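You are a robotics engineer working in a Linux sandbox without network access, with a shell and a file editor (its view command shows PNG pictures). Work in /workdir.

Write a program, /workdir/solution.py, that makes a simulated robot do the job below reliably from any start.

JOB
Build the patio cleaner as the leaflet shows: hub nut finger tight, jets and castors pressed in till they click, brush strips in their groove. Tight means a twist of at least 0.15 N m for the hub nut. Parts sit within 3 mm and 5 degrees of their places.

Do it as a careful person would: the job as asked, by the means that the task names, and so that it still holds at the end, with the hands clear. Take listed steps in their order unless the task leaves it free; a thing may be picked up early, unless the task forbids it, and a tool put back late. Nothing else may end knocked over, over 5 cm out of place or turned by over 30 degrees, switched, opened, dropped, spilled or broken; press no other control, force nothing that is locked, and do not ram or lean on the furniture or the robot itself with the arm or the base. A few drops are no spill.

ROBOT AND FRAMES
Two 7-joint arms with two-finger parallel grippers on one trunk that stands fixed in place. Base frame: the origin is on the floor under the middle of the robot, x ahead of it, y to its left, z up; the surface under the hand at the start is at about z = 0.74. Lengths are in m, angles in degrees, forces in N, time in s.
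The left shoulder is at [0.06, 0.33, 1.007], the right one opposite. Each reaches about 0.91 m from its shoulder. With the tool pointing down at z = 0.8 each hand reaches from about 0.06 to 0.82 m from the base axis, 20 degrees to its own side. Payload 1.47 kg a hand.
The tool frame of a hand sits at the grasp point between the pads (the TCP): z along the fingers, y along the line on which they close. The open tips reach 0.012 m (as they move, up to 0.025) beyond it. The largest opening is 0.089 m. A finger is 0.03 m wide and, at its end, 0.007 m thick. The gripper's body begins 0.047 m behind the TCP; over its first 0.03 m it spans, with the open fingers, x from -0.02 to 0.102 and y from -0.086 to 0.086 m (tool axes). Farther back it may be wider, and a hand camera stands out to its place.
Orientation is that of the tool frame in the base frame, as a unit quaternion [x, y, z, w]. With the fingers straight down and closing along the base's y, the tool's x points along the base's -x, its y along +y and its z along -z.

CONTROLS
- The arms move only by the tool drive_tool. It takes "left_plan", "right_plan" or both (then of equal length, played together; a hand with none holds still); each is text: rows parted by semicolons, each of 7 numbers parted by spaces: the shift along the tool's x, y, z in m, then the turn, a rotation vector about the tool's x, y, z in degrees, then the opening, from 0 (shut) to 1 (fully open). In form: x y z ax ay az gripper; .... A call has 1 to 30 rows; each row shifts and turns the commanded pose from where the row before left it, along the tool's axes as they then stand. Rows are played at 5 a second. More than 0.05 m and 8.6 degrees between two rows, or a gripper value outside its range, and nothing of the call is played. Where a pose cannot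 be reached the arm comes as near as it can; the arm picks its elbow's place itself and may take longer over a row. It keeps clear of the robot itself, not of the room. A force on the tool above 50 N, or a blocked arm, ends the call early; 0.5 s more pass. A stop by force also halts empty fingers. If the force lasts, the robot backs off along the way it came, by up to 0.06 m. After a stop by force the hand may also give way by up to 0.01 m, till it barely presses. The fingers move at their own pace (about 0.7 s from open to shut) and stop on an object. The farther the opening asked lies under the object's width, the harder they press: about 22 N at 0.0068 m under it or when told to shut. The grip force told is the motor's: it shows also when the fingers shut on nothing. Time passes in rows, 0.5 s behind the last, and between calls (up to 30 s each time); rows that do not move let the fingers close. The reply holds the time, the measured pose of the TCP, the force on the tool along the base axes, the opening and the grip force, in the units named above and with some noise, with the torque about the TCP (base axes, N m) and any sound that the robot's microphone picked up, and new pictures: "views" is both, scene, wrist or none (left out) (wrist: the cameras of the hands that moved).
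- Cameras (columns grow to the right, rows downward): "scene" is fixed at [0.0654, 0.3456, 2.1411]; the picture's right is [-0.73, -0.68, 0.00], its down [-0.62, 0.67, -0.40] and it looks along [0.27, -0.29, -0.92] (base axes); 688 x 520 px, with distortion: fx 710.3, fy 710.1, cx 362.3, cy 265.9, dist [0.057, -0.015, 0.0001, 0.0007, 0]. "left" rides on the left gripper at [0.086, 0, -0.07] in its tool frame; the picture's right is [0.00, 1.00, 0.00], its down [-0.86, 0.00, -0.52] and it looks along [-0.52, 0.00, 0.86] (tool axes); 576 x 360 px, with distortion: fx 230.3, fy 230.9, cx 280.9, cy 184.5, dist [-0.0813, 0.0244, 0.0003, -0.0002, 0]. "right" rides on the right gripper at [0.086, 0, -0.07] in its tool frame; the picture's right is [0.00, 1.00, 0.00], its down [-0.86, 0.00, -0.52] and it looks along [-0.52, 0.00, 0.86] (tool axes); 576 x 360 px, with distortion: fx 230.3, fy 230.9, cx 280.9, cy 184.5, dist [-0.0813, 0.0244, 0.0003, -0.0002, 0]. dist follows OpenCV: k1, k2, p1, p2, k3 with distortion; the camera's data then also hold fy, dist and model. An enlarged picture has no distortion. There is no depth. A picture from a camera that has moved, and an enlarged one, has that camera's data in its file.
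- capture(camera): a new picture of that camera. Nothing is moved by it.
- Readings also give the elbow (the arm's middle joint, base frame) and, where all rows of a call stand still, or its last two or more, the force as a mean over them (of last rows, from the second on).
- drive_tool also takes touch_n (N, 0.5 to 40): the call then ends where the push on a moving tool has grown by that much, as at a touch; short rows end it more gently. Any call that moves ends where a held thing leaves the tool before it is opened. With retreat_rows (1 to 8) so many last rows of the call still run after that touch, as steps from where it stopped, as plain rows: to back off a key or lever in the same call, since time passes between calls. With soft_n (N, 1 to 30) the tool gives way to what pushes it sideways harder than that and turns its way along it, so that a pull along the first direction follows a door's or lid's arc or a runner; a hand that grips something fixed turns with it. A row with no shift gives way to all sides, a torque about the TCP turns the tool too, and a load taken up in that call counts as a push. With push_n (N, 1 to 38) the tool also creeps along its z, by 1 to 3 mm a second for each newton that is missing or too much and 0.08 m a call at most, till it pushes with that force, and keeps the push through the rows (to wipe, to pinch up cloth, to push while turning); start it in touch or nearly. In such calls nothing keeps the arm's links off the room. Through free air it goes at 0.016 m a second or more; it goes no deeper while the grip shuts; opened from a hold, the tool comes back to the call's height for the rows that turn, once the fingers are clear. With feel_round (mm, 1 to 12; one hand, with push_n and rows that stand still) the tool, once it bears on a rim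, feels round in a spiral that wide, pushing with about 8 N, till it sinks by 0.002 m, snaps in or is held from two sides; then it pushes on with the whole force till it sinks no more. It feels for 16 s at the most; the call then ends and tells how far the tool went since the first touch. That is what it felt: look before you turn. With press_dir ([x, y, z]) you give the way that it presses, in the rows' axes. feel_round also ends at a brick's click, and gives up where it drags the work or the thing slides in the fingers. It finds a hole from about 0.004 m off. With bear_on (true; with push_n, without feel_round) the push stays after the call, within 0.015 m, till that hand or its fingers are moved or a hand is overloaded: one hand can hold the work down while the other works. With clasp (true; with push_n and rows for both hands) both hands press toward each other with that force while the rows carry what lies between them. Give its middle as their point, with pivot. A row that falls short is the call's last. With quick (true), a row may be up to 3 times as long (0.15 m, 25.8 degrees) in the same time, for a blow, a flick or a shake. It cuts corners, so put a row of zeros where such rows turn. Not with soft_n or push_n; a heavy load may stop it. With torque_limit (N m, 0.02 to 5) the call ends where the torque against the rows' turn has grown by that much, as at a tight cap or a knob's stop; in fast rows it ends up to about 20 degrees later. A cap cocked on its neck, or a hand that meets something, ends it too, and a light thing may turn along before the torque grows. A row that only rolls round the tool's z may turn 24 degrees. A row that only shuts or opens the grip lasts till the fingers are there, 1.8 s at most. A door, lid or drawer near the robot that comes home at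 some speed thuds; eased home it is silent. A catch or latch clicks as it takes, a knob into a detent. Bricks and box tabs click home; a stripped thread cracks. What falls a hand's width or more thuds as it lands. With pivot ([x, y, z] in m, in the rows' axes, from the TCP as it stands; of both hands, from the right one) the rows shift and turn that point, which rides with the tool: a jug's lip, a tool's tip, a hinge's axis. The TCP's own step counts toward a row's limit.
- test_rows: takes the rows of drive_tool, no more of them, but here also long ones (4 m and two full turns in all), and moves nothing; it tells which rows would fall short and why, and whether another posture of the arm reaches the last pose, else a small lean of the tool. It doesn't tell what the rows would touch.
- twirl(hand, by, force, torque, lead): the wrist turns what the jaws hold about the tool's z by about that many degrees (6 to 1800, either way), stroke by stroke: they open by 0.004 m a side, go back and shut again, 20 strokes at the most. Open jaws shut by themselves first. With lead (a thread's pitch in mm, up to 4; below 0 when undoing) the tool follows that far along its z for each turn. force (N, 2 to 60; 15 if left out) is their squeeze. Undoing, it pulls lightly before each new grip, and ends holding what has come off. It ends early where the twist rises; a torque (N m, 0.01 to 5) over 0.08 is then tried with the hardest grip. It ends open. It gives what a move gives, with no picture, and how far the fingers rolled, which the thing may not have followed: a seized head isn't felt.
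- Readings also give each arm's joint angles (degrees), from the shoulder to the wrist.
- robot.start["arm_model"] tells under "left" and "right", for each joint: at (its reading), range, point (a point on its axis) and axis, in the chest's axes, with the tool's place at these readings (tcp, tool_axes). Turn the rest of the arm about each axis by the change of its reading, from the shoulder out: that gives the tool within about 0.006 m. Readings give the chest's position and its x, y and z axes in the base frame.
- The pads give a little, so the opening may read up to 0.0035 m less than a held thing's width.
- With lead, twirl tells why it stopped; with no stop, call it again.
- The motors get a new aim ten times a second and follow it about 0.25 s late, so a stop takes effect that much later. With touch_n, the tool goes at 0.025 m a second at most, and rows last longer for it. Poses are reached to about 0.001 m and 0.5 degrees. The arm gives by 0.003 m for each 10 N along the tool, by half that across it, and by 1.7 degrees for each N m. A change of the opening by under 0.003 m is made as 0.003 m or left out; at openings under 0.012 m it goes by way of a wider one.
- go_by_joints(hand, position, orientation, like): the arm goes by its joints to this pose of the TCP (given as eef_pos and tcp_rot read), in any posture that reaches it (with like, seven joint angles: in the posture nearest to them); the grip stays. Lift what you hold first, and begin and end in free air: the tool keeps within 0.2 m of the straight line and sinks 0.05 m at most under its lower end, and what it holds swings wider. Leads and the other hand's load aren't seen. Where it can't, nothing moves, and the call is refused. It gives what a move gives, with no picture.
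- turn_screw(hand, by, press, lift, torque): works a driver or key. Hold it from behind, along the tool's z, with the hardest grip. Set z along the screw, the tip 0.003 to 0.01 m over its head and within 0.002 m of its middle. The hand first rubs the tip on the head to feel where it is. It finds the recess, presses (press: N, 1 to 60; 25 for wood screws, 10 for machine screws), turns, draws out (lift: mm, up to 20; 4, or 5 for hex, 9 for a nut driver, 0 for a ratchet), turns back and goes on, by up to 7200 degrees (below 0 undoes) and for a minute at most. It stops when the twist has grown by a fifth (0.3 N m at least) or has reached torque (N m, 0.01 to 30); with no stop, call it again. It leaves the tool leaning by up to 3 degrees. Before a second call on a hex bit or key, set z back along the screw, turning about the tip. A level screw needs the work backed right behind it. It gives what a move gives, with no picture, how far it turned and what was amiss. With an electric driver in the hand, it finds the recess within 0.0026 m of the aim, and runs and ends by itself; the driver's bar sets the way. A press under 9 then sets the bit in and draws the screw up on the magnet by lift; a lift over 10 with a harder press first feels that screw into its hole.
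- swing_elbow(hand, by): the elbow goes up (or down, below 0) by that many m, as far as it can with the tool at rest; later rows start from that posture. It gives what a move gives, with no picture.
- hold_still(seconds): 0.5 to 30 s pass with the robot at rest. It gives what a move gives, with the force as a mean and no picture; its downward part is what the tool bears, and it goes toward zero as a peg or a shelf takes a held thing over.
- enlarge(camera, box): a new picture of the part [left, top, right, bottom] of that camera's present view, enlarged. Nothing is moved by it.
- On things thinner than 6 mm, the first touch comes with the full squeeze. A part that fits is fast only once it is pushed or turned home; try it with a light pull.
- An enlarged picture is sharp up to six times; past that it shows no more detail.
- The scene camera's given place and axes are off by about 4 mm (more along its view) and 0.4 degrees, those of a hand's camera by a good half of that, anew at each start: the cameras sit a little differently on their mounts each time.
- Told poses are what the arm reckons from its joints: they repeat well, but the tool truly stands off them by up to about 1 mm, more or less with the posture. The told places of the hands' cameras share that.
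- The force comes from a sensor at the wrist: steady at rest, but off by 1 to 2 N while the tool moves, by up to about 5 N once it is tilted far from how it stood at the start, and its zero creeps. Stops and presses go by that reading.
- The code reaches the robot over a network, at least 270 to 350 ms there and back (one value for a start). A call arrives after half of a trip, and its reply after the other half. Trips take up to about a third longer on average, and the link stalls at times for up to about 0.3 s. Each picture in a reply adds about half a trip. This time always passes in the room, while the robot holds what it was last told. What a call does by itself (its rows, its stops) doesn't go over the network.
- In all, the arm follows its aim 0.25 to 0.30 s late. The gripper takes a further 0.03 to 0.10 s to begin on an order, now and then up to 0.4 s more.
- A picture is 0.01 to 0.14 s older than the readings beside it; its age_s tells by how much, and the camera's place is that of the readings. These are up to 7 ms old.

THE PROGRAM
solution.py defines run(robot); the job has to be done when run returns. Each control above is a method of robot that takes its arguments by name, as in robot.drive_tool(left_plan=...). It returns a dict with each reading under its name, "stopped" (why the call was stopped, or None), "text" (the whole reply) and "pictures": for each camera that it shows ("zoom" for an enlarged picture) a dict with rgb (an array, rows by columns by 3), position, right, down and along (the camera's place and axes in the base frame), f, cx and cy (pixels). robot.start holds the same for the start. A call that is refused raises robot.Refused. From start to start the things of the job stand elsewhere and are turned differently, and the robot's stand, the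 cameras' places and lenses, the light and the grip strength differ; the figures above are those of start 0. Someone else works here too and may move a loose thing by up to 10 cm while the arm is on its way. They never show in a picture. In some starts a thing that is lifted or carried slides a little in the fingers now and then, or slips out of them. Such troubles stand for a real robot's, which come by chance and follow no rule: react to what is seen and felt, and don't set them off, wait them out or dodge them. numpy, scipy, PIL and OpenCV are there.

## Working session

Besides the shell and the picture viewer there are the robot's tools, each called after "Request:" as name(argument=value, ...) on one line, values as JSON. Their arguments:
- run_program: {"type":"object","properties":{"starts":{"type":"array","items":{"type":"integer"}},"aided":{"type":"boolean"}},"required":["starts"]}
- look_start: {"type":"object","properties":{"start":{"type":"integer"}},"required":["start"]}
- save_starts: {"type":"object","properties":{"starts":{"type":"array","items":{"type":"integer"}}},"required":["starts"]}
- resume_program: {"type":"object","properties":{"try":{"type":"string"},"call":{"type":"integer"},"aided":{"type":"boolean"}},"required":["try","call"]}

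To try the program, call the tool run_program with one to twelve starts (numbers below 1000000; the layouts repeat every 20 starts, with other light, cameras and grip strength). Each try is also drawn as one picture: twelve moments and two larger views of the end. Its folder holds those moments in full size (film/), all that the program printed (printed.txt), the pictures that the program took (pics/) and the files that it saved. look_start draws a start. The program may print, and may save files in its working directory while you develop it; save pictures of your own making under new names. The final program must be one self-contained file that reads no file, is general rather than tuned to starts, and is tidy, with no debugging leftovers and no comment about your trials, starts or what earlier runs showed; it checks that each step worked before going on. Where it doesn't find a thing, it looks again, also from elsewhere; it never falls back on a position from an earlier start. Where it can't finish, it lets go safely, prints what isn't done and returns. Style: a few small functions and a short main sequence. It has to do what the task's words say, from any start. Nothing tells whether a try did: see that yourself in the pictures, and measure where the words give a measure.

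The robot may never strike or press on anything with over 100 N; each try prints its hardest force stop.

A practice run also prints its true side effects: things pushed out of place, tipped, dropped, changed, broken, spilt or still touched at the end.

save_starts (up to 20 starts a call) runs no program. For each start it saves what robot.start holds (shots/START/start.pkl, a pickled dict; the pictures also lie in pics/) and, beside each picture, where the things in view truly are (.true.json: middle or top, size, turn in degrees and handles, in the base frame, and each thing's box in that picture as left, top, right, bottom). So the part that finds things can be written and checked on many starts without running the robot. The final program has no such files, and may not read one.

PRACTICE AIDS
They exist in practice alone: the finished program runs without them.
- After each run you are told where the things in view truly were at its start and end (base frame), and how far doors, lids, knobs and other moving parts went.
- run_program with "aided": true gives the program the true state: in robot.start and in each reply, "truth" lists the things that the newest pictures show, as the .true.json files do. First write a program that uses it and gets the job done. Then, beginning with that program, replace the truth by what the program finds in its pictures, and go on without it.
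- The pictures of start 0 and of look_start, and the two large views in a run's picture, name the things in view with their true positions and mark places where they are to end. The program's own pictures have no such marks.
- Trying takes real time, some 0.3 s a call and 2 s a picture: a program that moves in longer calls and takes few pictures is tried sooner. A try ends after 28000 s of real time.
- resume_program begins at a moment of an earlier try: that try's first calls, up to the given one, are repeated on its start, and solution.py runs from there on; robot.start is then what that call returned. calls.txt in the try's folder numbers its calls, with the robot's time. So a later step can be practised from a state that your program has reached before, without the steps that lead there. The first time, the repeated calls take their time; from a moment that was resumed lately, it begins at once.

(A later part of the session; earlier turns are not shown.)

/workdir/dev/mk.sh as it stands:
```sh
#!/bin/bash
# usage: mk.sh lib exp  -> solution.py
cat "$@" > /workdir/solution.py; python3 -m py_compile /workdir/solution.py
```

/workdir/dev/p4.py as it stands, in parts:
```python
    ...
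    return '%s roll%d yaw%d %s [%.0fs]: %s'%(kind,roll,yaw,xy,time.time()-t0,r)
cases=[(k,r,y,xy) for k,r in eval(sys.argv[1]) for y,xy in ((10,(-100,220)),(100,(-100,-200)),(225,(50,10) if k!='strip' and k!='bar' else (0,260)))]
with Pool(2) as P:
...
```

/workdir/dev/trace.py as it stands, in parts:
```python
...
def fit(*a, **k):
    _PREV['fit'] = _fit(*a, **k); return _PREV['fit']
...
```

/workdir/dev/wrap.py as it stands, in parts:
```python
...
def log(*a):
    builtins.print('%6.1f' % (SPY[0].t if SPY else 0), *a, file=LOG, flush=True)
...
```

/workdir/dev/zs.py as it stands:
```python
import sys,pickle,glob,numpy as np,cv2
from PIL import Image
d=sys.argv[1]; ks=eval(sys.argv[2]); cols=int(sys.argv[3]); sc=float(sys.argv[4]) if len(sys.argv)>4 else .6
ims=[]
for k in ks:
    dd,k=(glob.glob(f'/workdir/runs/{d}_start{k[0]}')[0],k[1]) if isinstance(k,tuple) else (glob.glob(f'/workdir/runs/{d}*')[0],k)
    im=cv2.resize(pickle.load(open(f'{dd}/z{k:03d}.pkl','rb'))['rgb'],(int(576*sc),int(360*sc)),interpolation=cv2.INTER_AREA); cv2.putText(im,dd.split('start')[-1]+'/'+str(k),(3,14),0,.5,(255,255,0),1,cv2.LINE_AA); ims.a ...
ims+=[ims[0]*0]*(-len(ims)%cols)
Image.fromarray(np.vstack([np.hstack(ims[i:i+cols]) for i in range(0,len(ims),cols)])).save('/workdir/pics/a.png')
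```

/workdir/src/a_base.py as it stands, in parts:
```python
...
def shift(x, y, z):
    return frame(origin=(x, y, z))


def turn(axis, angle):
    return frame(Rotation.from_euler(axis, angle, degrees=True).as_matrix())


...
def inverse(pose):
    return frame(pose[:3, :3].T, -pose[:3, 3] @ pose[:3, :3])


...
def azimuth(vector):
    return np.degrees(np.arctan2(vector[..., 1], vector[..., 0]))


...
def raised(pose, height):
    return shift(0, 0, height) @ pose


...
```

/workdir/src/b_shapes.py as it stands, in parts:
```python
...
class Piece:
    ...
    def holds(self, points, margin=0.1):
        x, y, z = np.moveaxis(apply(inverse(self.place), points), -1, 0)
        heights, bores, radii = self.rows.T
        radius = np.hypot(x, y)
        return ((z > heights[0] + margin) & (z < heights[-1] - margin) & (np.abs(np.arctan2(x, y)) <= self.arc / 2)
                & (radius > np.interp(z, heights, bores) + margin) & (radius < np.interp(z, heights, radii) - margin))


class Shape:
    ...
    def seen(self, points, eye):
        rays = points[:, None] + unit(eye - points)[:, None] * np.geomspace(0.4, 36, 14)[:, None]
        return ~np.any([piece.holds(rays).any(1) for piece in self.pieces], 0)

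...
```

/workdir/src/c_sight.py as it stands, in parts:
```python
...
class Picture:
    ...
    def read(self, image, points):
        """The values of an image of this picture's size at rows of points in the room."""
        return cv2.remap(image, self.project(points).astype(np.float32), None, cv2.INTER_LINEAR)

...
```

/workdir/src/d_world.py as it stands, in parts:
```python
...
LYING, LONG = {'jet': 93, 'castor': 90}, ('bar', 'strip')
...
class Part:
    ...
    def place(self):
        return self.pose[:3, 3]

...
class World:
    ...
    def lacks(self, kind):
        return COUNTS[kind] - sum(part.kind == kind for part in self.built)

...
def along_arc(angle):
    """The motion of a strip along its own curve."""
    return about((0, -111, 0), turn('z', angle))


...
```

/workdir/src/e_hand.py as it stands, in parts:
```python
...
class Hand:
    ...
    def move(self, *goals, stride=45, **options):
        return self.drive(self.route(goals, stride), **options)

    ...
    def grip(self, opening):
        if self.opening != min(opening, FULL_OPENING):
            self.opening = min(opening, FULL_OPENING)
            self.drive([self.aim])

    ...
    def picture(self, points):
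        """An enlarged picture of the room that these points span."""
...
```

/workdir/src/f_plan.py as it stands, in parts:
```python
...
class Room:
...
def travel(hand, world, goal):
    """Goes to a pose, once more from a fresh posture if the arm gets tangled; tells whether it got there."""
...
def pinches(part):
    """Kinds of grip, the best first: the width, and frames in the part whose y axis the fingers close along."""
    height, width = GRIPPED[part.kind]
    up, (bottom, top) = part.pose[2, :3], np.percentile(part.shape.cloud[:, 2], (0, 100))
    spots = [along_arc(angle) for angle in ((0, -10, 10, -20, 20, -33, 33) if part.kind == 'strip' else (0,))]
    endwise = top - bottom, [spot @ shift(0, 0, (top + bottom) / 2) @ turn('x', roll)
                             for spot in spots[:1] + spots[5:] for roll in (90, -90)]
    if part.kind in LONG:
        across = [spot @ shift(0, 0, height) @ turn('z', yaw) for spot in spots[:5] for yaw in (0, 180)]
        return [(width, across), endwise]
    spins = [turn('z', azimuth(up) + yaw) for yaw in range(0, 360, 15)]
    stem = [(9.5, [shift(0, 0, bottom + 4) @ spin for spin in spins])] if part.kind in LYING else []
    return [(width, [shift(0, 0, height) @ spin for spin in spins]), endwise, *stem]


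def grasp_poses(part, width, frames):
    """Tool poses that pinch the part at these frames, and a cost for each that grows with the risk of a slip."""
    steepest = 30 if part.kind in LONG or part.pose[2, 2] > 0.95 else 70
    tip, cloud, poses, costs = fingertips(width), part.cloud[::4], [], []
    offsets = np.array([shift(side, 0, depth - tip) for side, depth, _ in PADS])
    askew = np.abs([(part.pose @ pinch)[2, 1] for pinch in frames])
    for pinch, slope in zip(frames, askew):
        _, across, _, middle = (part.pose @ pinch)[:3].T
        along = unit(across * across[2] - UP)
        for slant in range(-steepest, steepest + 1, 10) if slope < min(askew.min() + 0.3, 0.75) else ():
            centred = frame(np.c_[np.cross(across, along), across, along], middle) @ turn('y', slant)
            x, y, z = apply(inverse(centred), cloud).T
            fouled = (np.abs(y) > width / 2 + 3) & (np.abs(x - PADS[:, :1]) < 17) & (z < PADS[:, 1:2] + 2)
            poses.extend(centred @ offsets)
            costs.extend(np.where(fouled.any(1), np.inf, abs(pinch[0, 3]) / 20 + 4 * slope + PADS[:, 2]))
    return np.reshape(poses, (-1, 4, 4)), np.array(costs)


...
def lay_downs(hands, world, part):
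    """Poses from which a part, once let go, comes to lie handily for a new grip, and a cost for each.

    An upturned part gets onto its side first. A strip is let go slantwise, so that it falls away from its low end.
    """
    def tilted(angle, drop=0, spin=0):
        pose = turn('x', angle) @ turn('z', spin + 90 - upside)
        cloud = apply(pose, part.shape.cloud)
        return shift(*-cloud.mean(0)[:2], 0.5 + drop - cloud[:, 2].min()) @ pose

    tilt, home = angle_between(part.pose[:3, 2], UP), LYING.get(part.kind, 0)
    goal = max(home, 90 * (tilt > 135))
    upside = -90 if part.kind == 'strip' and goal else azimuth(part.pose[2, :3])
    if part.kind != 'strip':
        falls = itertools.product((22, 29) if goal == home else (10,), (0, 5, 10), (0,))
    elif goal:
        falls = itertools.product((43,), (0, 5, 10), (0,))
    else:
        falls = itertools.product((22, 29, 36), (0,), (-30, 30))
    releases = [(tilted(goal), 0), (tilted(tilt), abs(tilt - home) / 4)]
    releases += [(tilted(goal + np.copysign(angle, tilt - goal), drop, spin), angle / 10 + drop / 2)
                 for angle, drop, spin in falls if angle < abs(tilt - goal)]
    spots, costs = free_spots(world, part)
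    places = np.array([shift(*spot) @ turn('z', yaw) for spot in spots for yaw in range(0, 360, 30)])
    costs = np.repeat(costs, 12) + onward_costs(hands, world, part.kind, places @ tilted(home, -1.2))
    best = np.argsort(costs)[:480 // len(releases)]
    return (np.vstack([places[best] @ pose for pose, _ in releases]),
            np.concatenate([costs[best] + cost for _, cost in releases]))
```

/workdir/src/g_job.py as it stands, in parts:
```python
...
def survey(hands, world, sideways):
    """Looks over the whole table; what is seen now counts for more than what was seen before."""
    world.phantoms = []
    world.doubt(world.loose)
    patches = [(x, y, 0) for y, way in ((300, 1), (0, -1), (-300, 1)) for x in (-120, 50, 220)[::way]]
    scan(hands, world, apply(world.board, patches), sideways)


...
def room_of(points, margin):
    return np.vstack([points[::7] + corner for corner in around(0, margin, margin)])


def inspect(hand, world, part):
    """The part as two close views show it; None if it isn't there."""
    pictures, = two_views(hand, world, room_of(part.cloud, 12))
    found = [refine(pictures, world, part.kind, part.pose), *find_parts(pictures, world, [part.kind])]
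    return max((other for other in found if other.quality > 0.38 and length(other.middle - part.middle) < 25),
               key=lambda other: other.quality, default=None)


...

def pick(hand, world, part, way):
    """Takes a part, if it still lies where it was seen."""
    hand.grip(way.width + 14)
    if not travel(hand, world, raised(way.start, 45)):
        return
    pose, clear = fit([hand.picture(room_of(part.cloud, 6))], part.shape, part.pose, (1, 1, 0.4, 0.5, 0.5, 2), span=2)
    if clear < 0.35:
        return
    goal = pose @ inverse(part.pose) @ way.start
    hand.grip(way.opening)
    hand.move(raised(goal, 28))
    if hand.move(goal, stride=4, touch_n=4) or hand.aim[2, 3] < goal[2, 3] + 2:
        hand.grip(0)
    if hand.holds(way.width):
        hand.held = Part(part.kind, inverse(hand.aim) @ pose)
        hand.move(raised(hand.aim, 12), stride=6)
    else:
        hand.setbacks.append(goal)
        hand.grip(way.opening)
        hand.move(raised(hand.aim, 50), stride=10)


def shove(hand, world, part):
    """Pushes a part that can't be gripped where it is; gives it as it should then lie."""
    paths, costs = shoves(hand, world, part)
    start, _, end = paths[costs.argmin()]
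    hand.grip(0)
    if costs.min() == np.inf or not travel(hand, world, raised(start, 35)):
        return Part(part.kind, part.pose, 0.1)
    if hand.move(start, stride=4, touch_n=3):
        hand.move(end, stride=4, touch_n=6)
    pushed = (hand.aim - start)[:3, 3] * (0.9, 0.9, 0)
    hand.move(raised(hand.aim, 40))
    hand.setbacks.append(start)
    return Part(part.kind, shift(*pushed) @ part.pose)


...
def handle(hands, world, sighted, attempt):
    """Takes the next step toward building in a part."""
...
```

Request:
run_program(starts=[16,36], aided=true)

```text
start 16: the program ran to its end; ended at 846 s after 392 calls; force stops 0; side effects: none; picture: runs/021_start16/film.png
truly, at the start (base frame, m): ball bearing middle [0.392, -0.086, 0.755], turned -167.0 degrees; nylon sleeve middle [0.385, -0.251, 0.755], turned 10.0 degrees; spray bar middle [0.466, -0.29, 0.758], turned -107.0 degrees; brush strip middle [0.433, 0.29, 0.766], turned -90.0 degrees; brush strip middle [0.495, 0.29, 0.766], turned -90.0 degrees; brush strip middle [0.571, 0.328, 0.766], turned -62.0 degrees; brush strip middle [0.717, 0.363, 0.755], turned -93.0 degrees; hub nut middle [0.563, -0.256, 0.757], turned 58.0 degrees; water jet middle [0.679, -0.137, 0.759], turned 124.0 degrees; water jet middle [0.579, -0.301, 0.759], turned -115.0 degrees; ball castor middle [0.531, -0.102, 0.764], turned 103.0 degrees; ball castor middle [0.582, -0.14, 0.764], turned 145.0 degrees; ball castor middle [0.664, -0.321, 0.757], turned -95.0 degrees; ball castor middle [0.693, -0.219, 0.754], turned 85.0 degrees; cleaner deck middle [0.545, 0.05, 0.779], turned -90.0 degrees; cleaner job board middle [0.525, 0.05, 0.754], turned -90.0 degrees
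truly, at the end (base frame, m): ball bearing middle [0.392, -0.086, 0.755], turned -167.0 degrees; nylon sleeve middle [0.385, -0.251, 0.755], turned 10.0 degrees; spray bar middle [0.466, -0.29, 0.758], turned -107.0 degrees; brush strip middle [0.433, 0.29, 0.766], turned -90.0 degrees; brush strip middle [0.545, 0.149, 0.8], turned 0.0 degrees; brush strip middle [0.571, 0.328, 0.766], turned -62.0 degrees; brush strip middle [0.431, 0.486, 0.755], turned 178.0 degrees; hub nut middle [0.563, -0.256, 0.757], turned 58.0 degrees; water jet middle [0.679, -0.137, 0.759], turned 124.0 degrees; water jet middle [0.579, -0.301, 0.759], turned -115.0 degrees; ball castor middle [0.531, -0.102, 0.764], turned 103.0 degrees; ball castor middle [0.582, -0.14, 0.764], turned 145.0 degrees; ball castor middle [0.664, -0.321, 0.757], turned -95.0 degrees; ball castor middle [0.693, -0.219, 0.754], turned 86.0 degrees
Not done: 1 x bearing, 1 x sleeve, 1 x bar, 1 x nut, 2 x jet, 4 x castor, 3 x strip

start 36: the program ran to its end; ended at 763 s after 343 calls; force stops 0; side effects: none; picture: runs/021_start36/film.png
truly, at the start (base frame, m): ball bearing middle [0.392, -0.086, 0.755], turned -167.0 degrees; nylon sleeve middle [0.385, -0.251, 0.755], turned 10.0 degrees; spray bar middle [0.466, -0.29, 0.758], turned -107.0 degrees; brush strip middle [0.433, 0.29, 0.766], turned -90.0 degrees; brush strip middle [0.495, 0.29, 0.766], turned -90.0 degrees; brush strip middle [0.571, 0.328, 0.766], turned -62.0 degrees; brush strip middle [0.717, 0.363, 0.755], turned -93.0 degrees; hub nut middle [0.563, -0.256, 0.757], turned 58.0 degrees; water jet middle [0.679, -0.137, 0.759], turned 124.0 degrees; water jet middle [0.579, -0.301, 0.759], turned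 -115.0 degrees; ball castor middle [0.531, -0.102, 0.764], turned 103.0 degrees; ball castor middle [0.582, -0.14, 0.764], turned 145.0 degrees; ball castor middle [0.664, -0.321, 0.757], turned -95.0 degrees; ball castor middle [0.693, -0.219, 0.754], turned 85.0 degrees; cleaner deck middle [0.545, 0.05, 0.779], turned -90.0 degrees; cleaner job board middle [0.525, 0.05, 0.754], turned -90.0 degrees
truly, at the end (base frame, m): ball bearing middle [0.392, -0.086, 0.755], turned -167.0 degrees; nylon sleeve middle [0.385, -0.251, 0.755], turned 10.0 degrees; spray bar middle [0.466, -0.29, 0.758], turned -107.0 degrees; brush strip middle [0.433, 0.29, 0.766], turned -90.0 degrees; brush strip middle [0.495, 0.29, 0.766], turned -90.0 degrees; brush strip middle [0.571, 0.328, 0.766], turned -62.0 degrees; brush strip middle [0.392, 0.49, 0.755], turned -170.0 degrees; hub nut middle [0.563, -0.256, 0.757], turned 58.0 degrees; water jet middle [0.679, -0.137, 0.759], turned 124.0 degrees; water jet middle [0.579, -0.301, 0.759], turned -115.0 degrees; ball castor middle [0.531, -0.102, 0.764], turned 103.0 degrees; ball castor middle [0.582, -0.14, 0.764], turned 145.0 degrees; ball castor middle [0.664, -0.321, 0.757], turned -95.0 degrees; ball castor middle [0.693, -0.219, 0.754], turned 85.0 degrees
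Not done: 1 x bearing, 1 x sleeve, 1 x bar, 1 x nut, 2 x jet, 4 x castor, 4 x strip
```

```bash
cd /workdir && grep -E "choose_way|release|lay_down|inspect|install|pick " runs/021_start36/log.txt | cut -c1-230 | head -48
```

```text
 158.8 inspect z19 #54 [2s] strip [718 362 756] err [ 1.1 -0.6  0.9] tilt 90/92 yaw -92.7/-93.0 q0.71
 158.8 choose_way z19 #55 [1s] c26.3 l [721 426 778] lean 10 cam-10 roll 79 w31+10 in hand [-56.4   5.5  44.8] RELAY l [659 544 800] lean 56 cam+12 roll -9
 180.3 pick z20 #64 [0s] ok w30.7 fit q0.72 d [-0.3  0.7 -0.  -0.3  0.6  0. ]
 192.4   release before z21 l [659 543 798] lean 56 cam+12 roll -10 w30.7 strip [615 502 768] err [ 0.7 -0.2 -0.5] tilt 36/37 yaw -155.2/-156.0
 194.3   release opened z22 l [659 543 799] lean 56 cam+12 roll -10 w38.3 strip [615 502 768] err [-11.3  10.8  13.5] tilt 36/92 yaw -155.2/-167.0
 198.1   release back z23 l [701 555 824] lean 56 cam+12 roll -9 w38.3 strip [615 502 768] err [-11.3  10.8  13.5] tilt 36/92 yaw -155.2/-167.0
 200.5 lay_down z23 #73 [1s] strip [620.9 492.2 740. ] tilt 0 l [701 555 862] lean 56 cam+12 roll -9
 212.5 inspect z25 #78 [2s] strip [627 491 755] err [ 1.4 -0.4  0.2] tilt 90/92 yaw -166.5/-167.0 q0.60
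 212.5 choose_way z25 #79 [1s] c27.0 l [566 476 777] lean 10 cam+10 roll -3 w31+10 in hand [56.6  5.5 44.5] RELAY l [559 516 799] lean 56 cam-12 roll -1
 230.3 pick z26 #87 [0s] ok w30.7 fit q0.73 d [-0.8  0.2 -0.   0.7  0.2 -0.1]
 240.4   release before z27 l [411 516 798] lean 56 cam-12 roll -8 w30.7 strip [470 503 768] err [-0.1 -0.5 -0.7] tilt 36/36 yaw -174.8/-175.0
 242.3   release opened z28 l [411 515 798] lean 56 cam-12 roll -8 w38.0 strip [470 503 768] err [ 3.9 16.5 13.3] tilt 36/92 yaw -174.8/-165.0
 246.0   release back z29 l [368 505 822] lean 56 cam-12 roll -10 w38.0 strip [470 503 768] err [ 3.9 16.5 13.3] tilt 36/92 yaw -174.8/-165.0
 247.7 lay_down z29 #95 [1s] strip [469.4 491.2 740. ] tilt 0 l [369 506 862] lean 56 cam-12 roll -10
 258.5 inspect z31 #100 [2s] strip [468 485 754] err [ 1.6 -0.6 -0.7] tilt 92/92 yaw -165.2/-165.0 q0.62
 258.5 choose_way z31 #101 [1s] c29.5 l [409 469 776] lean 2 cam+0 roll -7 w31+10 in hand [60.5  5.5 34.3] RELAY l [413 517 799] lean 59 cam-17 roll -13
 275.7 pick z32 #109 [0s] ok w30.7 fit q0.74 d [-0.1  0.4  0.1 -0.3  0.  -0. ]
 286.1   release before z33 l [340 517 796] lean 60 cam-17 roll -19 w31.4 strip [396 503 767] err [ 0.8 -1.4 -1.2] tilt 36/36 yaw -175.1/-175.0
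 288.1   release opened z34 l [340 517 796] lean 60 cam-17 roll -19 w39.3 strip [396 503 767] err [ 7.8 21.6 11.8] tilt 36/92 yaw -175.1/175.0
 291.7   release back z35 l [297 513 824] lean 60 cam-17 roll -23 w39.3 strip [396 503 767] err [ 7.8 21.6 11.8] tilt 36/92 yaw -175.1/175.0
 293.6 lay_down z35 #117 [1s] strip [395.2 491.2 740. ] tilt 0 l [297 513 864] lean 60 cam-17 roll -23
 304.8 inspect z37 #122 [2s] strip [389 481 755] err [ 1.  -0.1 -0.4] tilt 92/92 yaw 175.1/175.0 q0.62
 304.8 choose_way z37 #123 [1s] c31.8 l [329 485 777] lean 2 cam+0 roll -35 w31+10 in hand [60.5  5.5 34.5] RELAY l [340 517 799] lean 59 cam-17 roll -19
 321.9 pick z38 #131 [0s] ok w30.7 fit q0.71 d [-0.4  0.3  0.  -0.2 -0.  -0.1]
 332.8   release before z39 l [488 517 797] lean 60 cam-17 roll -9 w30.7 strip [544 503 768] err [ 0.2 -0.  -1.3] tilt 36/35 yaw -175.3/-175.0
 334.7   release opened z40 l [488 517 797] lean 60 cam-17 roll -10 w38.3 strip [544 503 768] err [ 7.2 14.  12.7] tilt 36/92 yaw -175.3/-176.0
 338.5   release back z41 l [445 513 825] lean 60 cam-17 roll -11 w38.3 strip [544 503 768] err [ 7.2 14.  12.7] tilt 36/92 yaw -175.3/-176.0
 340.1 lay_down z41 #139 [1s] strip [543.6 491.6 740. ] tilt 0 l [445 514 865] lean 60 cam-17 roll -11
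 351.2 inspect z43 #144 [2s] strip [537 488 754] err [ 0.4 -0.7 -1.1] tilt 92/92 yaw -176.0/-176.0 q0.61
 351.2 choose_way z43 #145 [1s] c34.5 l [477 483 776] lean 2 cam+0 roll -16 w31+10 in hand [60.5  5.5 34.5] RELAY l [488 517 799] lean 59 cam-17 roll -9
 367.8 pick z44 #153 [0s] ok w30.7 fit q0.72 d [-0.6  0.7  0.  -0.3 -0.  -0.2]
 379.8   release before z45 l [562 517 795] lean 59 cam-17 roll -6 w31.4 strip [618 503 766] err [-0.7 -2.1 -2. ] tilt 36/36 yaw -175.1/-175.0
 381.8   release opened z46 l [562 516 795] lean 59 cam-17 roll -6 w39.3 strip [618 503 766] err [ 5.3 15.9 11. ] tilt 36/92 yaw -175.1/-179.0
 385.5   release back z47 l [520 512 823] lean 59 cam-17 roll -7 w39.3 strip [618 503 766] err [ 5.3 15.9 11. ] tilt 36/92 yaw -175.1/-179.0
 387.2 lay_down z47 #162 [1s] strip [617.8 491.6 740. ] tilt 0 l [520 513 863] lean 59 cam-17 roll -7
 398.2 inspect z49 #167 [2s] strip [614 487 754] err [ 0.7 -0.  -0.7] tilt 92/92 yaw -178.6/-179.0 q0.63
 398.2 choose_way z49 #168 [1s] c41.4 l [550 485 776] lean 10 cam+10 roll -16 w31+10 in hand [56.5  5.5 44.6] RELAY l [559 517 799] lean 56 cam-12 roll -1
 415.1 pick z50 #176 [0s] ok w30.7 fit q0.72 d [-0.5  0.2  0.  -0.2  0.1  0. ]
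 425.5   release before z51 l [337 516 798] lean 56 cam-11 roll -14 w30.7 strip [396 503 768] err [-0.3 -0.4 -0.9] tilt 36/36 yaw -175.0/-175.0
 427.4   release opened z52 l [337 516 798] lean 56 cam-11 roll -14 w38.0 strip [396 503 768] err [ 4.7 14.6 13.1] tilt 36/92 yaw -175.0/-163.0
 431.1   release back z53 l [294 506 822] lean 56 cam-11 roll -18 w38.0 strip [396 503 768] err [ 4.7 14.6 13.1] tilt 36/92 yaw -175.0/-163.0
 432.9 lay_down z53 #184 [1s] strip [395.2 491.2 740. ] tilt 0 l [294 506 862] lean 56 cam-11 roll -17
 443.6 inspect z55 #189 [2s] strip [392 487 754] err [ 0.9 -0.7 -0.7] tilt 92/92 yaw -162.5/-163.0 q0.62
 443.6 choose_way z55 #190 [1s] c43.6 l [335 468 776] lean 2 cam-0 roll -9 w31+10 in hand [60.5  5.5 34.5] RELAY l [340 517 799] lean 59 cam-17 roll -19
 460.8 pick z56 #198 [0s] ok w31.4 fit q0.68 d [-0.6  0.5  0.2 -0.4  0.  -0.2]
 470.9   release before z57 l [488 516 796] lean 59 cam-17 roll -9 w31.4 strip [543 502 767] err [-0.5 -0.8 -0.8] tilt 36/35 yaw -175.0/-175.0
 472.7   release opened z58 l [488 516 796] lean 59 cam-17 roll -9 w39.3 strip [543 502 767] err [ 4.5 10.2 12.2] tilt 36/92 yaw -175.0/-157.0
 476.4   release back z59 l [445 513 825] lean 59 cam-17 roll -11 w39.3 strip [543 502 767] err [ 4.5 10.2 12.2] tilt 36/92 yaw -175.0/-157.0
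```

```bash
cd /workdir && export OMP_NUM_THREADS=1 && python3 - <<'E'
p='src/f_plan.py'; s=open(p).read()
old=s[s.index("    if part.kind != 'strip':\n        falls"):s.index("    releases = [(tilted(goal), 0)")]
new='''    if goal != home:
        falls = itertools.product((43 if part.kind == 'strip' else 10,), (0, 5, 10), (0,))
    elif part.kind == 'strip' and part.pose[2, 1] < 0:
        falls = itertools.product((22, 29), (0,), (-75, 75))
    else:
        falls = itertools.product((22, 29), (0, 5, 10), (0,))
'''
s=s.replace(old,new)
s=s.replace("steepest = 30 if part.kind in LONG or part.pose[2, 2] > 0.95 else 70","steepest = 30 if part.pose[2, 2] > 0.9 else 70")
open(p,'w').write(s)
E
timeout 570 python3 dev/p4.py "[('strip',90),('strip',-90)]"; cat dev/p3.py | head -20; python3 dev/p3.py 021_start36/insp018.pkl 021_start36/insp024.pkl
```

```text
strip roll90 yaw10 (-100, 220) [2s]: RELAY c23 t90>29 w31 r lean0/+0 roll-41 / r lean61/+0 roll42 > seat 1
strip roll90 yaw100 (-100, -200) [2s]: RELAY c25 t90>29 w31 r lean0/-0 roll-91 / r lean61/+0 roll-22 > seat 1
strip roll90 yaw225 (0, 260) [2s]: RELAY c23 t90>29 w31 l lean0/+0 roll58 / l lean61/-0 roll-12 > seat 0
strip roll-90 yaw10 (-100, 220) [3s]: RELAY c29 t90>29 w31 l lean30/-30 roll27 / l lean70/+20 roll51 > seat 2
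strip roll-90 yaw100 (-100, -200) [4s]: RELAY c30 t90>29 w31 r lean40/-40 roll-81 / r lean67/+16 roll-23 > seat 1
strip roll-90 yaw225 (0, 260) [4s]: RELAY c28 t90>29 w31 l lean40/-40 roll54 / l lean67/+16 roll-4 > seat 1
exec(open('/workdir/dev/pt.py').read().split("if __name__")[0])
def from_insp(f):
    st=load(f); W=world_of(st); p=Part(st['kind'],st['found'])
    if os.path.exists(os.path.dirname(f)+'/leaflet.pkl'): W.leaflet=load(os.path.dirname(f)+'/leaflet.pkl')
    W.loose=[o for o in W.loose if not (o.kind==p.kind and o.overlaps(p))]
    return W,p
ims=[]
for f in sys.argv[1:]:
    W,p=from_insp('/workdir/runs/'+f); room=Room(W); t0=time.time(); w=choose_way((L,H),W,p,0); t1=time.time()
    h=min((L,H),key=lambda h:length(p.place-h.shoulder)); paths,c=shoves(h,W,p); st,_,en=paths[c.argmin()]; d=(en-st)[:3,3]
    print(f,p.kind,'%.0fs'%(t1-t0),w and 'c%.0f %s w%.0f+%.0f %s %s'%(w.cost,ts(w.hand,w.start),w.width,w.opening-w.width,apply(inverse(w.start)@p.pose,GRIPPED[p.kind][0]*UP).round(),'' if w.to_seat else 'RELAY '+ts(w.hand,w.end)),'| shove %.0fs c%.1f az%.0f far%.0f %s'%(time.time()-t1,c.min(),azimuth(d),length(d),ts(h,st)))
    hh=room.heights[0].reshape(1100,1600); x,y=p.place[:2].astype(int); cc=hh[x-90:x+90,y+710:y+890]
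    im=cv2.resize(cv2.applyColorMap(np.clip((cc-735)*4,0,255).astype(np.uint8),cv2.COLORMAP_TURBO),None,fx=1.5,fy=1.5)
    def dots(pts,col):
        for q in pts:
            i,j=int((q[0]-x+90)*1.5),int((q[1]-y+90)*1.5)
            if 0<=i<270 and 0<=j<270: im[i,j]=col
    dots(p.cloud,255)
    if w: sk=gripper_skin(w.opening,w.opening); dots(apply(w.start,sk[sk[:,2]>8]),(0,0,0))
    sk=gripper_skin(0,0)
021_start36/insp018.pkl strip 2s c30 l lean30/-30 roll-90 w31+10 [-43.  -5.  62.] RELAY l lean70/+20 roll20 | shove 1s c-14.9 az-75 far34 l lean0/+0 roll5
021_start36/insp024.pkl strip 1s c35 l lean0/+0 roll-3 w31+10 [61.  5. 34.] RELAY l lean0/+0 roll4 | shove 1s c31.8 az-15 far34 l lean0/+0 roll-35
```

```bash
cd /workdir && cat > dev/only1.py <<'E'

_install = install
def install(hands, world, kind):
    if kind != 'strip' or world.lacks('strip') < 4: return True
    survey(hands, world, 0) if not world.loose else None
    for attempt in range(4):
        lying = [p for p in world.loose if p.kind == 'strip' and p.pose[2, 2] < 0.5]
        if lying: handle(hands, world, lying[0], attempt)
    lying = [p for p in world.loose if p.kind == 'strip']
    log('RESULT', [(p.place.round(), round(p.pose[2, 2], 1)) for p in lying])
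    inspect(hands[0], world, lying[0])
    return False
E
dev/mk.sh src/[a-g]_*.py dev/wrap.py dev/trace.py dev/only1.py
```

```text
(no output)
```

Request:
run_program(starts=[36], aided=true)

```text
start 36: the program ran to its end; ended at 357 s after 138 calls; force stops 0; side effects: none; picture: runs/022_start36/film.png
truly, at the start (base frame, m): ball bearing middle [0.392, -0.086, 0.755], turned -167.0 degrees; nylon sleeve middle [0.385, -0.251, 0.755], turned 10.0 degrees; spray bar middle [0.466, -0.29, 0.758], turned -107.0 degrees; brush strip middle [0.433, 0.29, 0.766], turned -90.0 degrees; brush strip middle [0.495, 0.29, 0.766], turned -90.0 degrees; brush strip middle [0.571, 0.328, 0.766], turned -62.0 degrees; brush strip middle [0.717, 0.363, 0.755], turned -93.0 degrees; hub nut middle [0.563, -0.256, 0.757], turned 58.0 degrees; water jet middle [0.679, -0.137, 0.759], turned 124.0 degrees; water jet middle [0.579, -0.301, 0.759], turned -115.0 degrees; ball castor middle [0.531, -0.102, 0.764], turned 103.0 degrees; ball castor middle [0.582, -0.14, 0.764], turned 145.0 degrees; ball castor middle [0.664, -0.321, 0.757], turned -95.0 degrees; ball castor middle [0.693, -0.219, 0.754], turned 85.0 degrees; cleaner deck middle [0.545, 0.05, 0.779], turned -90.0 degrees; cleaner job board middle [0.525, 0.05, 0.754], turned -90.0 degrees
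truly, at the end (base frame, m): ball bearing middle [0.392, -0.086, 0.755], turned -167.0 degrees; nylon sleeve middle [0.385, -0.251, 0.755], turned 10.0 degrees; spray bar middle [0.466, -0.29, 0.758], turned -107.0 degrees; brush strip middle [0.433, 0.29, 0.766], turned -90.0 degrees; brush strip middle [0.495, 0.29, 0.766], turned -90.0 degrees; brush strip middle [0.571, 0.328, 0.766], turned -62.0 degrees; brush strip middle [0.408, 0.507, 0.755], turned -131.0 degrees; hub nut middle [0.563, -0.256, 0.757], turned 58.0 degrees; water jet middle [0.679, -0.137, 0.759], turned 124.0 degrees; water jet middle [0.579, -0.301, 0.759], turned -115.0 degrees; ball castor middle [0.531, -0.102, 0.764], turned 103.0 degrees; ball castor middle [0.582, -0.14, 0.764], turned 145.0 degrees; ball castor middle [0.664, -0.321, 0.757], turned -95.0 degrees; ball castor middle [0.693, -0.219, 0.754], turned 85.0 degrees
Not done: 1 x bearing, 1 x sleeve, 1 x bar, 1 x nut, 2 x jet, 4 x castor, 4 x strip
```

```bash
cd /workdir; grep -E "choose_way|release|lay_down|inspect|install|pick |RESULT|Error" runs/022_start36/log.txt | cut -c1-230 | head -48
```

```text
 166.8 inspect z19 #55 [3s] strip [718 362 756] err [ 1.1 -0.6  0.9] tilt 90/92 yaw -92.8/-93.0 q0.68
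 166.8 choose_way z19 #56 [2s] c30.0 l [715 294 776] lean 30 cam-30 roll -90 w31+10 in hand [-43.3  -5.5  62.4] RELAY l [669 464 821] lean 70 cam+20 roll 20
 178.6 pick z20 #60 [0s] FAILED w44.9 fit q0.04 d [-0.   0.1  0.  -0.  -0.   0.9]
 205.3 inspect z24 #69 [2s] strip [765 337 756] err [1.4 0.1 0.9] tilt 90/92 yaw -91.8/-92.0 q0.68
 205.3 choose_way z24 #70 [1s] c41.4 l [767 398 778] lean 0 cam+0 roll 83 w31+10 in hand [-60.5   5.5  34.5] RELAY l [670 530 779] lean 0 cam+0 roll 12
 227.7 pick z25 #79 [0s] ok w30.7 fit q0.72 d [-0.5  0.9 -0.1 -0.1  0.7 -0. ]
 237.1   release before z26 l [669 529 777] lean 0 cam+0 roll 12 w30.7 strip [617 499 755] err [ 1.  -0.  -0.2] tilt 90/91 yaw -150.0/-150.0
 239.1   release opened z27 l [669 529 777] lean 0 cam+0 roll 12 w38.3 strip [617 499 755] err [ 0.   1.  -0.2] tilt 90/92 yaw -150.0/-150.0
 242.8   release back z28 l [708 552 793] lean 0 cam+0 roll 11 w38.3 strip [617 499 755] err [ 0.   1.  -0.2] tilt 90/92 yaw -150.0/-150.0
 245.2 lay_down z28 #87 [1s] strip [609.3 512.4 743.8] tilt 90 l [708 552 832] lean 0 cam+0 roll 11
 256.0 inspect z30 #92 [2s] strip [618 498 754] err [ 0.6  0.3 -1.2] tilt 92/92 yaw -149.9/-150.0 q0.62
 256.0 choose_way z30 #93 [2s] c38.9 l [670 528 776] lean 2 cam+0 roll 12 w31+10 in hand [-60.4   5.5  34.6] RELAY l [633 529 779] lean 2 cam-0 roll 11
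 274.9 pick z31 #101 [0s] ok w31.4 fit q0.76 d [-0.6 -0.2  0.5 -0.4  0.4 -0.1]
 283.7   release before z32 l [522 530 775] lean 1 cam-0 roll 6 w31.4 strip [469 500 753] err [-1.3  1.  -2.8] tilt 91/92 yaw -150.3/-149.0
 286.2   release opened z33 l [522 530 775] lean 1 cam-0 roll 6 w39.3 strip [469 500 753] err [-1.3  0.  -1.8] tilt 91/92 yaw -150.3/-150.0
 289.9   release back z34 l [560 551 790] lean 1 cam-0 roll 6 w39.3 strip [469 500 753] err [-1.3  0.  -1.8] tilt 91/92 yaw -150.3/-150.0
 291.6 lay_down z34 #109 [1s] strip [461.  513.6 743.8] tilt 90 l [561 552 830] lean 1 cam-0 roll 6
 301.6 inspect z36 #114 [2s] strip [470 500 753] err [ 0.4 -0.5 -1.5] tilt 92/92 yaw -149.4/-150.0 q0.61
 301.6 choose_way z36 #115 [1s] c34.9 l [530 534 773] lean 30 cam-30 roll 8 w31+10 in hand [-43.4   5.5  62.3] RELAY l [464 563 821] lean 70 cam+20 roll -3
 320.8 pick z37 #123 [0s] ok w30.7 fit q0.70 d [-0.9 -1.   0.3 -0.1 -0.2  0.2]
 331.7   release before z38 l [390 563 820] lean 70 cam+20 roll -8 w30.7 strip [391 500 785] err [ 1.8 -1.   0.1] tilt 29/29 yaw -107.2/-108.0
 333.6   release opened z39 l [390 563 820] lean 70 cam+20 roll -8 w38.0 strip [391 500 785] err [-17.2  -7.   30.1] tilt 29/92 yaw -107.2/-131.0
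 337.3   release back z40 l [421 590 850] lean 70 cam+20 roll -8 w38.0 strip [391 500 785] err [-17.2  -7.   30.1] tilt 29/92 yaw -107.2/-131.0
 339.0 lay_down z40 #131 [1s] strip [402.6 497.3 740. ] tilt 0 l [421 591 890] lean 70 cam+20 roll -8
 339.0 RESULT [(array([403., 497., 740.]), np.float64(1.0)), (array([510., 288., 753.]), np.float64(1.0)), (array([585., 328., 750.]), np.float64(1.0)), (array([447., 291., 750.]), np.float64(1.0))]
 348.2 inspect z42 #135 [2s] strip [409 507 753] err [ 0.9 -0.3 -2.1] tilt 91/92 yaw -130.8/-131.0 q0.65
```

```bash
cd /workdir && grep -E "choose_way.*w31|release|lay_down" runs/018_start16/log.txt runs/013_start16/log.txt runs/014_start16/log.txt runs/013_start15/log.txt runs/014_start15/log.txt | cut -c6-220 | grep -E "strip|w31" | head -40; python3 dev/zs.py 022 "[(36,38),(36,39),(36,42)]" 3 0.7
```

```text
018_start16/log.txt:1748.1 choose_way z147 #701 [1s] c28.4 l [713 303 784] lean 0 cam+0 roll 89 w31+10 in hand [60.3  5.5 40.1] RELAY l [590 494 780] lean 61 cam+0 roll 13
018_start16/log.txt:1777.9   release before z149 l [590 494 776] lean 61 cam+0 roll 13 w31.4 strip [654 504 762] err [0.4 0.8 1. ] tilt 29/31 yaw -150.1/-150.0
018_start16/log.txt:1779.7   release opened z150 l [591 493 777] lean 60 cam-0 roll 13 w39.0 strip [654 504 762] err [-10.6  18.8   7. ] tilt 29/92 yaw -150.1/-150.0
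018_start16/log.txt:1783.3   release back z151 l [551 471 790] lean 61 cam+0 roll 14 w40.0 strip [654 504 762] err [-10.6  18.8   7. ] tilt 29/92 yaw -150.1/-150.0
018_start16/log.txt:1784.8 lay_down z151 #717 [1s] strip [660.1 493.8 740. ] tilt 0 l [551 471 830] lean 61 cam+0 roll 14
018_start16/log.txt:1797.3 choose_way z153 #723 [1s] c30.3 l [611 455 778] lean 0 cam-0 roll 17 w31+10 in hand [60.4  5.5 34.7] RELAY l [558 523 782] lean 61 cam+0 roll -21
018_start16/log.txt:1826.2   release before z155 l [558 524 776] lean 61 cam-0 roll -21 w30.7 strip [619 505 765] err [-0.2  0.6 -0.3] tilt 29/30 yaw -179.9/180.0
018_start16/log.txt:1828.0   release opened z156 l [559 523 777] lean 61 cam-0 roll -21 w37.8 strip [619 505 765] err [ 0.8 18.6  9.7] tilt 29/92 yaw -179.9/173.0
018_start16/log.txt:1831.7   release back z157 l [513 524 790] lean 61 cam-0 roll -23 w38.4 strip [619 505 765] err [ 0.8 18.6  9.7] tilt 29/92 yaw -179.9/173.0
018_start16/log.txt:1833.3 lay_down z157 #740 [1s] strip [618.8 493.2 740. ] tilt 0 l [513 524 831] lean 61 cam-0 roll -23
018_start16/log.txt:1844.4 choose_way z159 #746 [1s] c38.2 l [677 479 778] lean 0 cam+0 roll -21 w31+10 in hand [-60.4   5.5  34.8] RELAY l [659 550 782] lean 61 cam-0 roll 10
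018_start16/log.txt:1872.8   release before z161 l [512 551 776] lean 61 cam+0 roll 4 w31.4 strip [469 504 765] err [ 0.2 -0.2 -0.5] tilt 29/30 yaw -149.7/-150.0
018_start16/log.txt:1874.6   release opened z162 l [513 549 778] lean 61 cam-0 roll 4 w38.4 strip [469 504 765] err [-19.8  30.8   9.5] tilt 29/92 yaw -149.7/-141.0
018_start16/log.txt:1878.2   release back z163 l [550 573 791] lean 61 cam-0 roll 4 w39.0 strip [469 504 765] err [-19.8  30.8   9.5] tilt 29/92 yaw -149.7/-141.0
018_start16/log.txt:1879.8 lay_down z163 #762 [1s] strip [475.  493.9 740. ] tilt 0 l [551 574 831] lean 61 cam+0 roll 4
018_start16/log.txt:1911.8 choose_way z169 #776 [1s] c42.4 l [536 511 778] lean 0 cam+0 roll 18 w31+10 in hand [-60.5   5.5  34.5] RELAY l [512 551 782] lean 61 cam+0 roll 4
018_start16/log.txt:1939.3   release before z171 l [438 551 776] lean 61 cam-0 roll -0 w30.7 strip [396 504 765] err [ 0.7 -0.3  0.1] tilt 29/29 yaw -150.0/-150.0
018_start16/log.txt:1941.2   release opened z172 l [438 551 777] lean 61 cam-0 roll -0 w37.8 strip [396 504 765] err [-15.3  24.7  10.1] tilt 29/92 yaw -150.0/-149.0
018_start16/log.txt:1944.8   release back z173 l [477 573 791] lean 61 cam-0 roll -0 w38.4 strip [396 504 765] err [-15.3  24.7  10.1] tilt 29/92 yaw -150.0/-149.0
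018_start16/log.txt:1946.4 lay_down z173 #792 [1s] strip [401.4 493.7 740. ] tilt 0 l [477 573 830] lean 61 cam-0 roll -0
018_start16/log.txt:1956.6 choose_way z175 #798 [1s] c43.4 l [358 448 783] lean 0 cam-0 roll 9 w31+10 in hand [60.3  5.5 39.9] RELAY l [331 494 780] lean 61 cam-0 roll -1
018_start16/log.txt:1988.0   release before z177 l [522 528 776] lean 61 cam+0 roll -23 w31.4 strip [582 504 762] err [0.3 0.3 1.3] tilt 29/30 yaw 179.8/-180.0
018_start16/log.txt:1989.8   release opened z178 l [523 527 777] lean 61 cam-0 roll -23 w38.4 strip [582 504 762] err [ 0.3 26.3  7.3] tilt 29/92 yaw 179.8/180.0
018_start16/log.txt:1993.4   release back z179 l [476 528 791] lean 61 cam-0 roll -25 w39.0 strip [582 504 762] err [ 0.3 26.3  7.3] tilt 29/92 yaw 179.8/180.0
018_start16/log.txt:1994.9 lay_down z179 #815 [1s] strip [582.3 492.8 740. ] tilt 0 l [477 528 831] lean 61 cam+0 roll -25
018_start16/log.txt:2006.1 choose_way z181 #821 [1s] c52.2 l [642 478 778] lean 0 cam+0 roll -14 w31+10 in hand [-60.4   5.5  34.6] RELAY l [660 550 782] lean 61 cam-0 roll 10
018_start16/log.txt:2036.2   release before z183 l [697 550 776] lean 61 cam+0 roll 11 w31.4 strip [655 503 765] err [ 0.9  0.3 -0.3] tilt 29/30 yaw -149.7/-150.0
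018_start16/log.txt:2038.0   release opened z184 l [698 550 778] lean 61 cam+0 roll 11 w38.7 strip [655 503 765] err [-11.1  18.3   9.7] tilt 29/92 yaw -149.7/-150.0
018_start16/log.txt:2041.6   release back z185 l [736 572 790] lean 61 cam-0 roll 10 w39.0 strip [655 503 765] err [-11.1  18.3   9.7] tilt 29/92 yaw -149.7/-150.0
018_start16/log.txt:2043.9 lay_down z185 #838 [1s] strip [660.7 493.4 740. ] tilt 0 l [736 573 831] lean 61 cam+0 roll 10
018_start16/log.txt:2055.4 choose_way z187 #844 [1s] c54.3 l [613 455 778] lean 0 cam-0 roll 17 w31+10 in hand [60.4  5.5 34.7] RELAY l [592 490 782] lean 61 cam+0 roll 13
018_start16/log.txt:2084.5   release before z189 l [333 490 774] lean 61 cam-0 roll -0 w30.7 strip [395 503 763] err [ 0.1  0.1 -0.2] tilt 29/30 yaw -149.9/-150.0
018_start16/log.txt:2086.2   release opened z190 l [333 490 775] lean 61 cam+0 roll -0 w38.1 strip [395 503 763] err [-7.9 22.1  7.8] tilt 29/92 yaw -149.9/-172.0
018_start16/log.txt:2089.8   release back z191 l [294 467 789] lean 61 cam-0 roll -0 w38.4 strip [395 503 763] err [-7.9 22.1  7.8] tilt 29/92 yaw -149.9/-172.0
018_start16/log.txt:2091.4 lay_down z191 #860 [1s] strip [400.8 493.2 740. ] tilt 0 l [294 467 829] lean 61 cam-0 roll -0
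018_start16/log.txt:2103.5 choose_way z193 #866 [1s] c55.4 l [341 472 784] lean 0 cam+0 roll -18 w31+10 in hand [60.1  5.5 40.8] RELAY l [330 495 780] lean 61 cam+0 roll -1
018_start16/log.txt:2131.5   release before z195 l [442 496 776] lean 61 cam+0 roll 7 w30.7 strip [506 505 762] err [ 0.3  0.1 -0.8] tilt 29/30 yaw -150.8/-150.0
018_start16/log.txt:2133.3   release opened z196 l [443 494 778] lean 61 cam+0 roll 7 w38.1 strip [506 505 762] err [-12.7  25.1   7.2] tilt 29/92 yaw -150.8/-151.0
018_start16/log.txt:2136.9   release back z197 l [403 473 790] lean 61 cam+0 roll 7 w38.7 strip [506 505 762] err [-12.7  25.1   7.2] tilt 29/92 yaw -150.8/-151.0
018_start16/log.txt:2138.4 lay_down z197 #882 [1s] strip [511.9 495.  740. ] tilt 0 l [403 473 830] lean 61 cam+0 roll 7
```

View /workdir/pics/a.png

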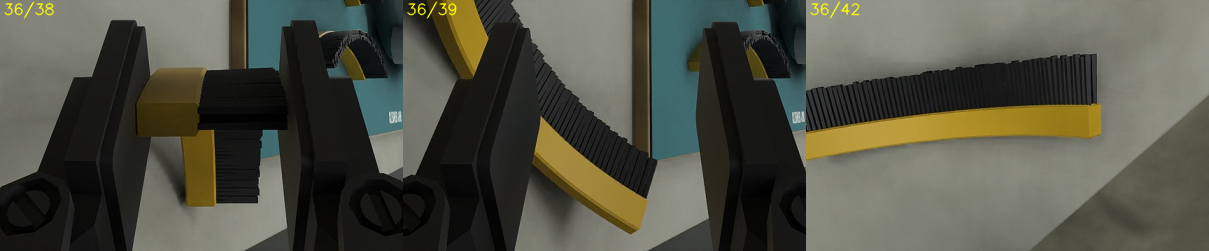

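```bash
cd /workdir && export OMP_NUM_THREADS=1 && python3 - <<'E'
p='src/f_plan.py'; s=open(p).read()
s=s.replace("falls = itertools.product((22, 29), (0,), (-75, 75))","falls = itertools.product((0, 8, 16), (2,), (-90, 90))")
old=s[s.index("    spots = [along_arc(angle) for angle in ((0, -10"):s.index("    spins = [turn('z', azimuth(up)")]
new='''    spots = [along_arc(angle) for angle in ((0, -10, 10, -20, 20, -35, 35) if part.kind == 'strip' else (0,))]
    endwise = top - bottom, [spot @ shift(0, 0, (top + bottom) / 2) @ turn('x', roll)
                             for spot in spots[:1] + spots[5:] for roll in (90, -90)]
    if part.kind in LONG:
        across = [spot @ shift(0, 0, height) @ turn('z', yaw) for spot in spots for yaw in (0, 180)]
        return [(width, across[:10]), endwise, (width, across[10:])]
'''
s=s.replace(old,new)
s=s.replace("slope < min(askew.min() + 0.3, 0.75)","slope < min(askew.min() + 0.3, 0.87)")
open(p,'w').write(s)
p='src/g_job.py'; s=open(p).read()
old=s[s.index("def pick("):s.index("def shove(")]
new='''def pick(hand, world, part, way):
    """Takes a part, if it still lies where it was seen."""
    back = shift(0, 0, -28)
    hand.grip(way.width + 14)
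    if not travel(hand, world, raised(way.start @ back, 17)):
        return
    pose, clear = fit([hand.picture(room_of(part.cloud, 6))], part.shape, part.pose, (1, 1, 0.4, 0.5, 0.5, 2), span=2)
    if clear < 0.35:
        return
    goal = pose @ inverse(part.pose) @ way.start
    hand.grip(way.opening)
    hand.move(goal @ back)
    if hand.move(goal, stride=4, touch_n=4) or (inverse(hand.aim) @ goal)[2, 3] < 2:
        hand.grip(0)
    if hand.holds(way.width):
        hand.held = Part(part.kind, inverse(hand.aim) @ pose)
        hand.move(raised(hand.aim, 12), stride=6)
    else:
        hand.setbacks.append(goal)
        hand.grip(way.opening)
        hand.move(hand.aim @ back, raised(hand.aim @ back, 22), stride=10)


'''
s=s.replace(old,new)
open(p,'w').write(s)
E
sed -i 's/for y,xy in ((10,(-100,220)),/for y,xy in ((10,(-100,220)),(60,(0,-440)),(150,(60,300)),(280,(-90,450)),/' dev/p4.py
timeout 570 python3 dev/p4.py "[('strip',-90)]"; python3 dev/p3.py 021_start36/insp018.pkl 021_start36/insp024.pkl 021_start36/insp030.pkl 022_start36/insp023.pkl 022_start36/insp029.pkl
```

```text
strip roll-90 yaw10 (-100, 220) [6s]: RELAY c35 t90>90 w31 r lean0/+0 roll-47 / r lean0/+0 roll7 > RELAY c36 t90>16 w8 l lean64/+22 roll-4 / l lean38/-36 roll36 > seat 2
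strip roll-90 yaw60 (0, -440) [12s]: RELAY c36 t90>90 w31 r lean0/+0 roll85 / r lean0/+0 roll-9 > RELAY c37 t90>90 w31 r lean0/+0 roll-9 / r lean0/+0 roll-7 > RELAY c39 t90>90 w31 r lean0/+0 roll-5 / r lean0/+0 roll-3 > RELAY c43 t90>90 w31 r lean0/+0 roll-4 / r lean0/+0 roll7 > RELAY c42 t90>16 w8 l lean64/+22 roll-4 / l lean38/-36 roll36 > TOOMANY
strip roll-90 yaw150 (60, 300) [12s]: RELAY c34 t90>90 w31 l lean0/+0 roll-18 / l lean0/-0 roll11 > RELAY c36 t90>90 w31 l lean0/+0 roll11 / l lean0/-0 roll12 > RELAY c38 t90>90 w31 l lean0/+0 roll12 / l lean0/-0 roll12 > RELAY c41 t90>90 w31 l lean0/+0 roll12 / l lean0/-0 roll-7 > RELAY c42 t90>90 w31 l lean0/+0 roll-7 / l lean0/+0 roll-7 > TOOMANY
strip roll-90 yaw280 (-90, 450) [12s]: RELAY c34 t90>90 w31 l lean0/+0 roll82 / l lean0/-0 roll12 > RELAY c36 t90>90 w31 l lean0/+0 roll12 / l lean0/+0 roll11 > RELAY c38 t90>90 w31 l lean0/-0 roll11 / l lean0/+0 roll11 > RELAY c41 t90>90 w31 l lean0/+0 roll11 / l lean0/+0 roll-7 > RELAY c42 t90>90 w31 l lean0/+0 roll-7 / l lean0/+0 roll-7 > TOOMANY
strip roll-90 yaw100 (-100, -200) [10s]: RELAY c36 t90>90 w31 r lean0/+0 roll-82 / r lean0/-0 roll-5 > RELAY c37 t90>90 w31 r lean0/+0 roll-6 / r lean0/+0 roll-9 > RELAY c41 t90>90 w31 r lean0/+0 roll-9 / r lean0/+0 roll-11 > RELAY c43 t90>90 w31 r lean0/+0 roll-11 / r lean0/+0 roll-21 > RELAY c42 t90>90 w31 l lean0/+0 roll38 / l lean0/+0 roll11 > TOOMANY
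strip roll-90 yaw225 (0, 260) [12s]: RELAY c34 t90>90 w31 r lean0/+0 roll-2 / r lean0/-0 roll-21 > RELAY c36 t90>90 w31 l lean0/+0 roll38 / l lean0/+0 roll-13 > RELAY c38 t90>90 w31 l lean0/-0 roll-13 / l lean0/+0 roll-13 > RELAY c41 t90>90 w31 l lean0/+0 roll-13 / l lean0/+0 roll-8 > RELAY c42 t90>90 w31 l lean0/+0 roll-8 / l lean0/+0 roll-7 > TOOMANY
021_start36/insp018.pkl strip 2s c36 l lean0/+0 roll79 w31+10 [-64.   6.  37.] RELAY l lean0/-0 roll12 | shove 1s c-14.9 az-75 far34 l lean0/+0 roll5
021_start36/insp024.pkl strip 1s c35 l lean0/+0 roll-3 w31+10 [64.  5. 36.] RELAY l lean0/+0 roll4 | shove 1s c31.8 az-15 far34 l lean0/+0 roll-35
021_start36/insp030.pkl strip 1s c38 l lean2/+0 roll-7 w31+10 [69.  6. 39.] RELAY l lean2/+0 roll-18 | shove 1s c30.9 az-135 far34 l lean25/+0 roll20
022_start36/insp023.pkl strip 2s c40 l lean0/-0 roll83 w31+10 [-64.   5.  37.] RELAY l lean0/+0 roll12 | shove 0s c-12.5 az60 far34 l lean0/+0 roll65
022_start36/insp029.pkl strip 2s c35 l lean2/-0 roll12 w31+10 [-64.   5.  37.] RELAY l lean2/-0 roll11 | shove 1s c-14.8 az75 far34 l lean0/+0 roll-27
```

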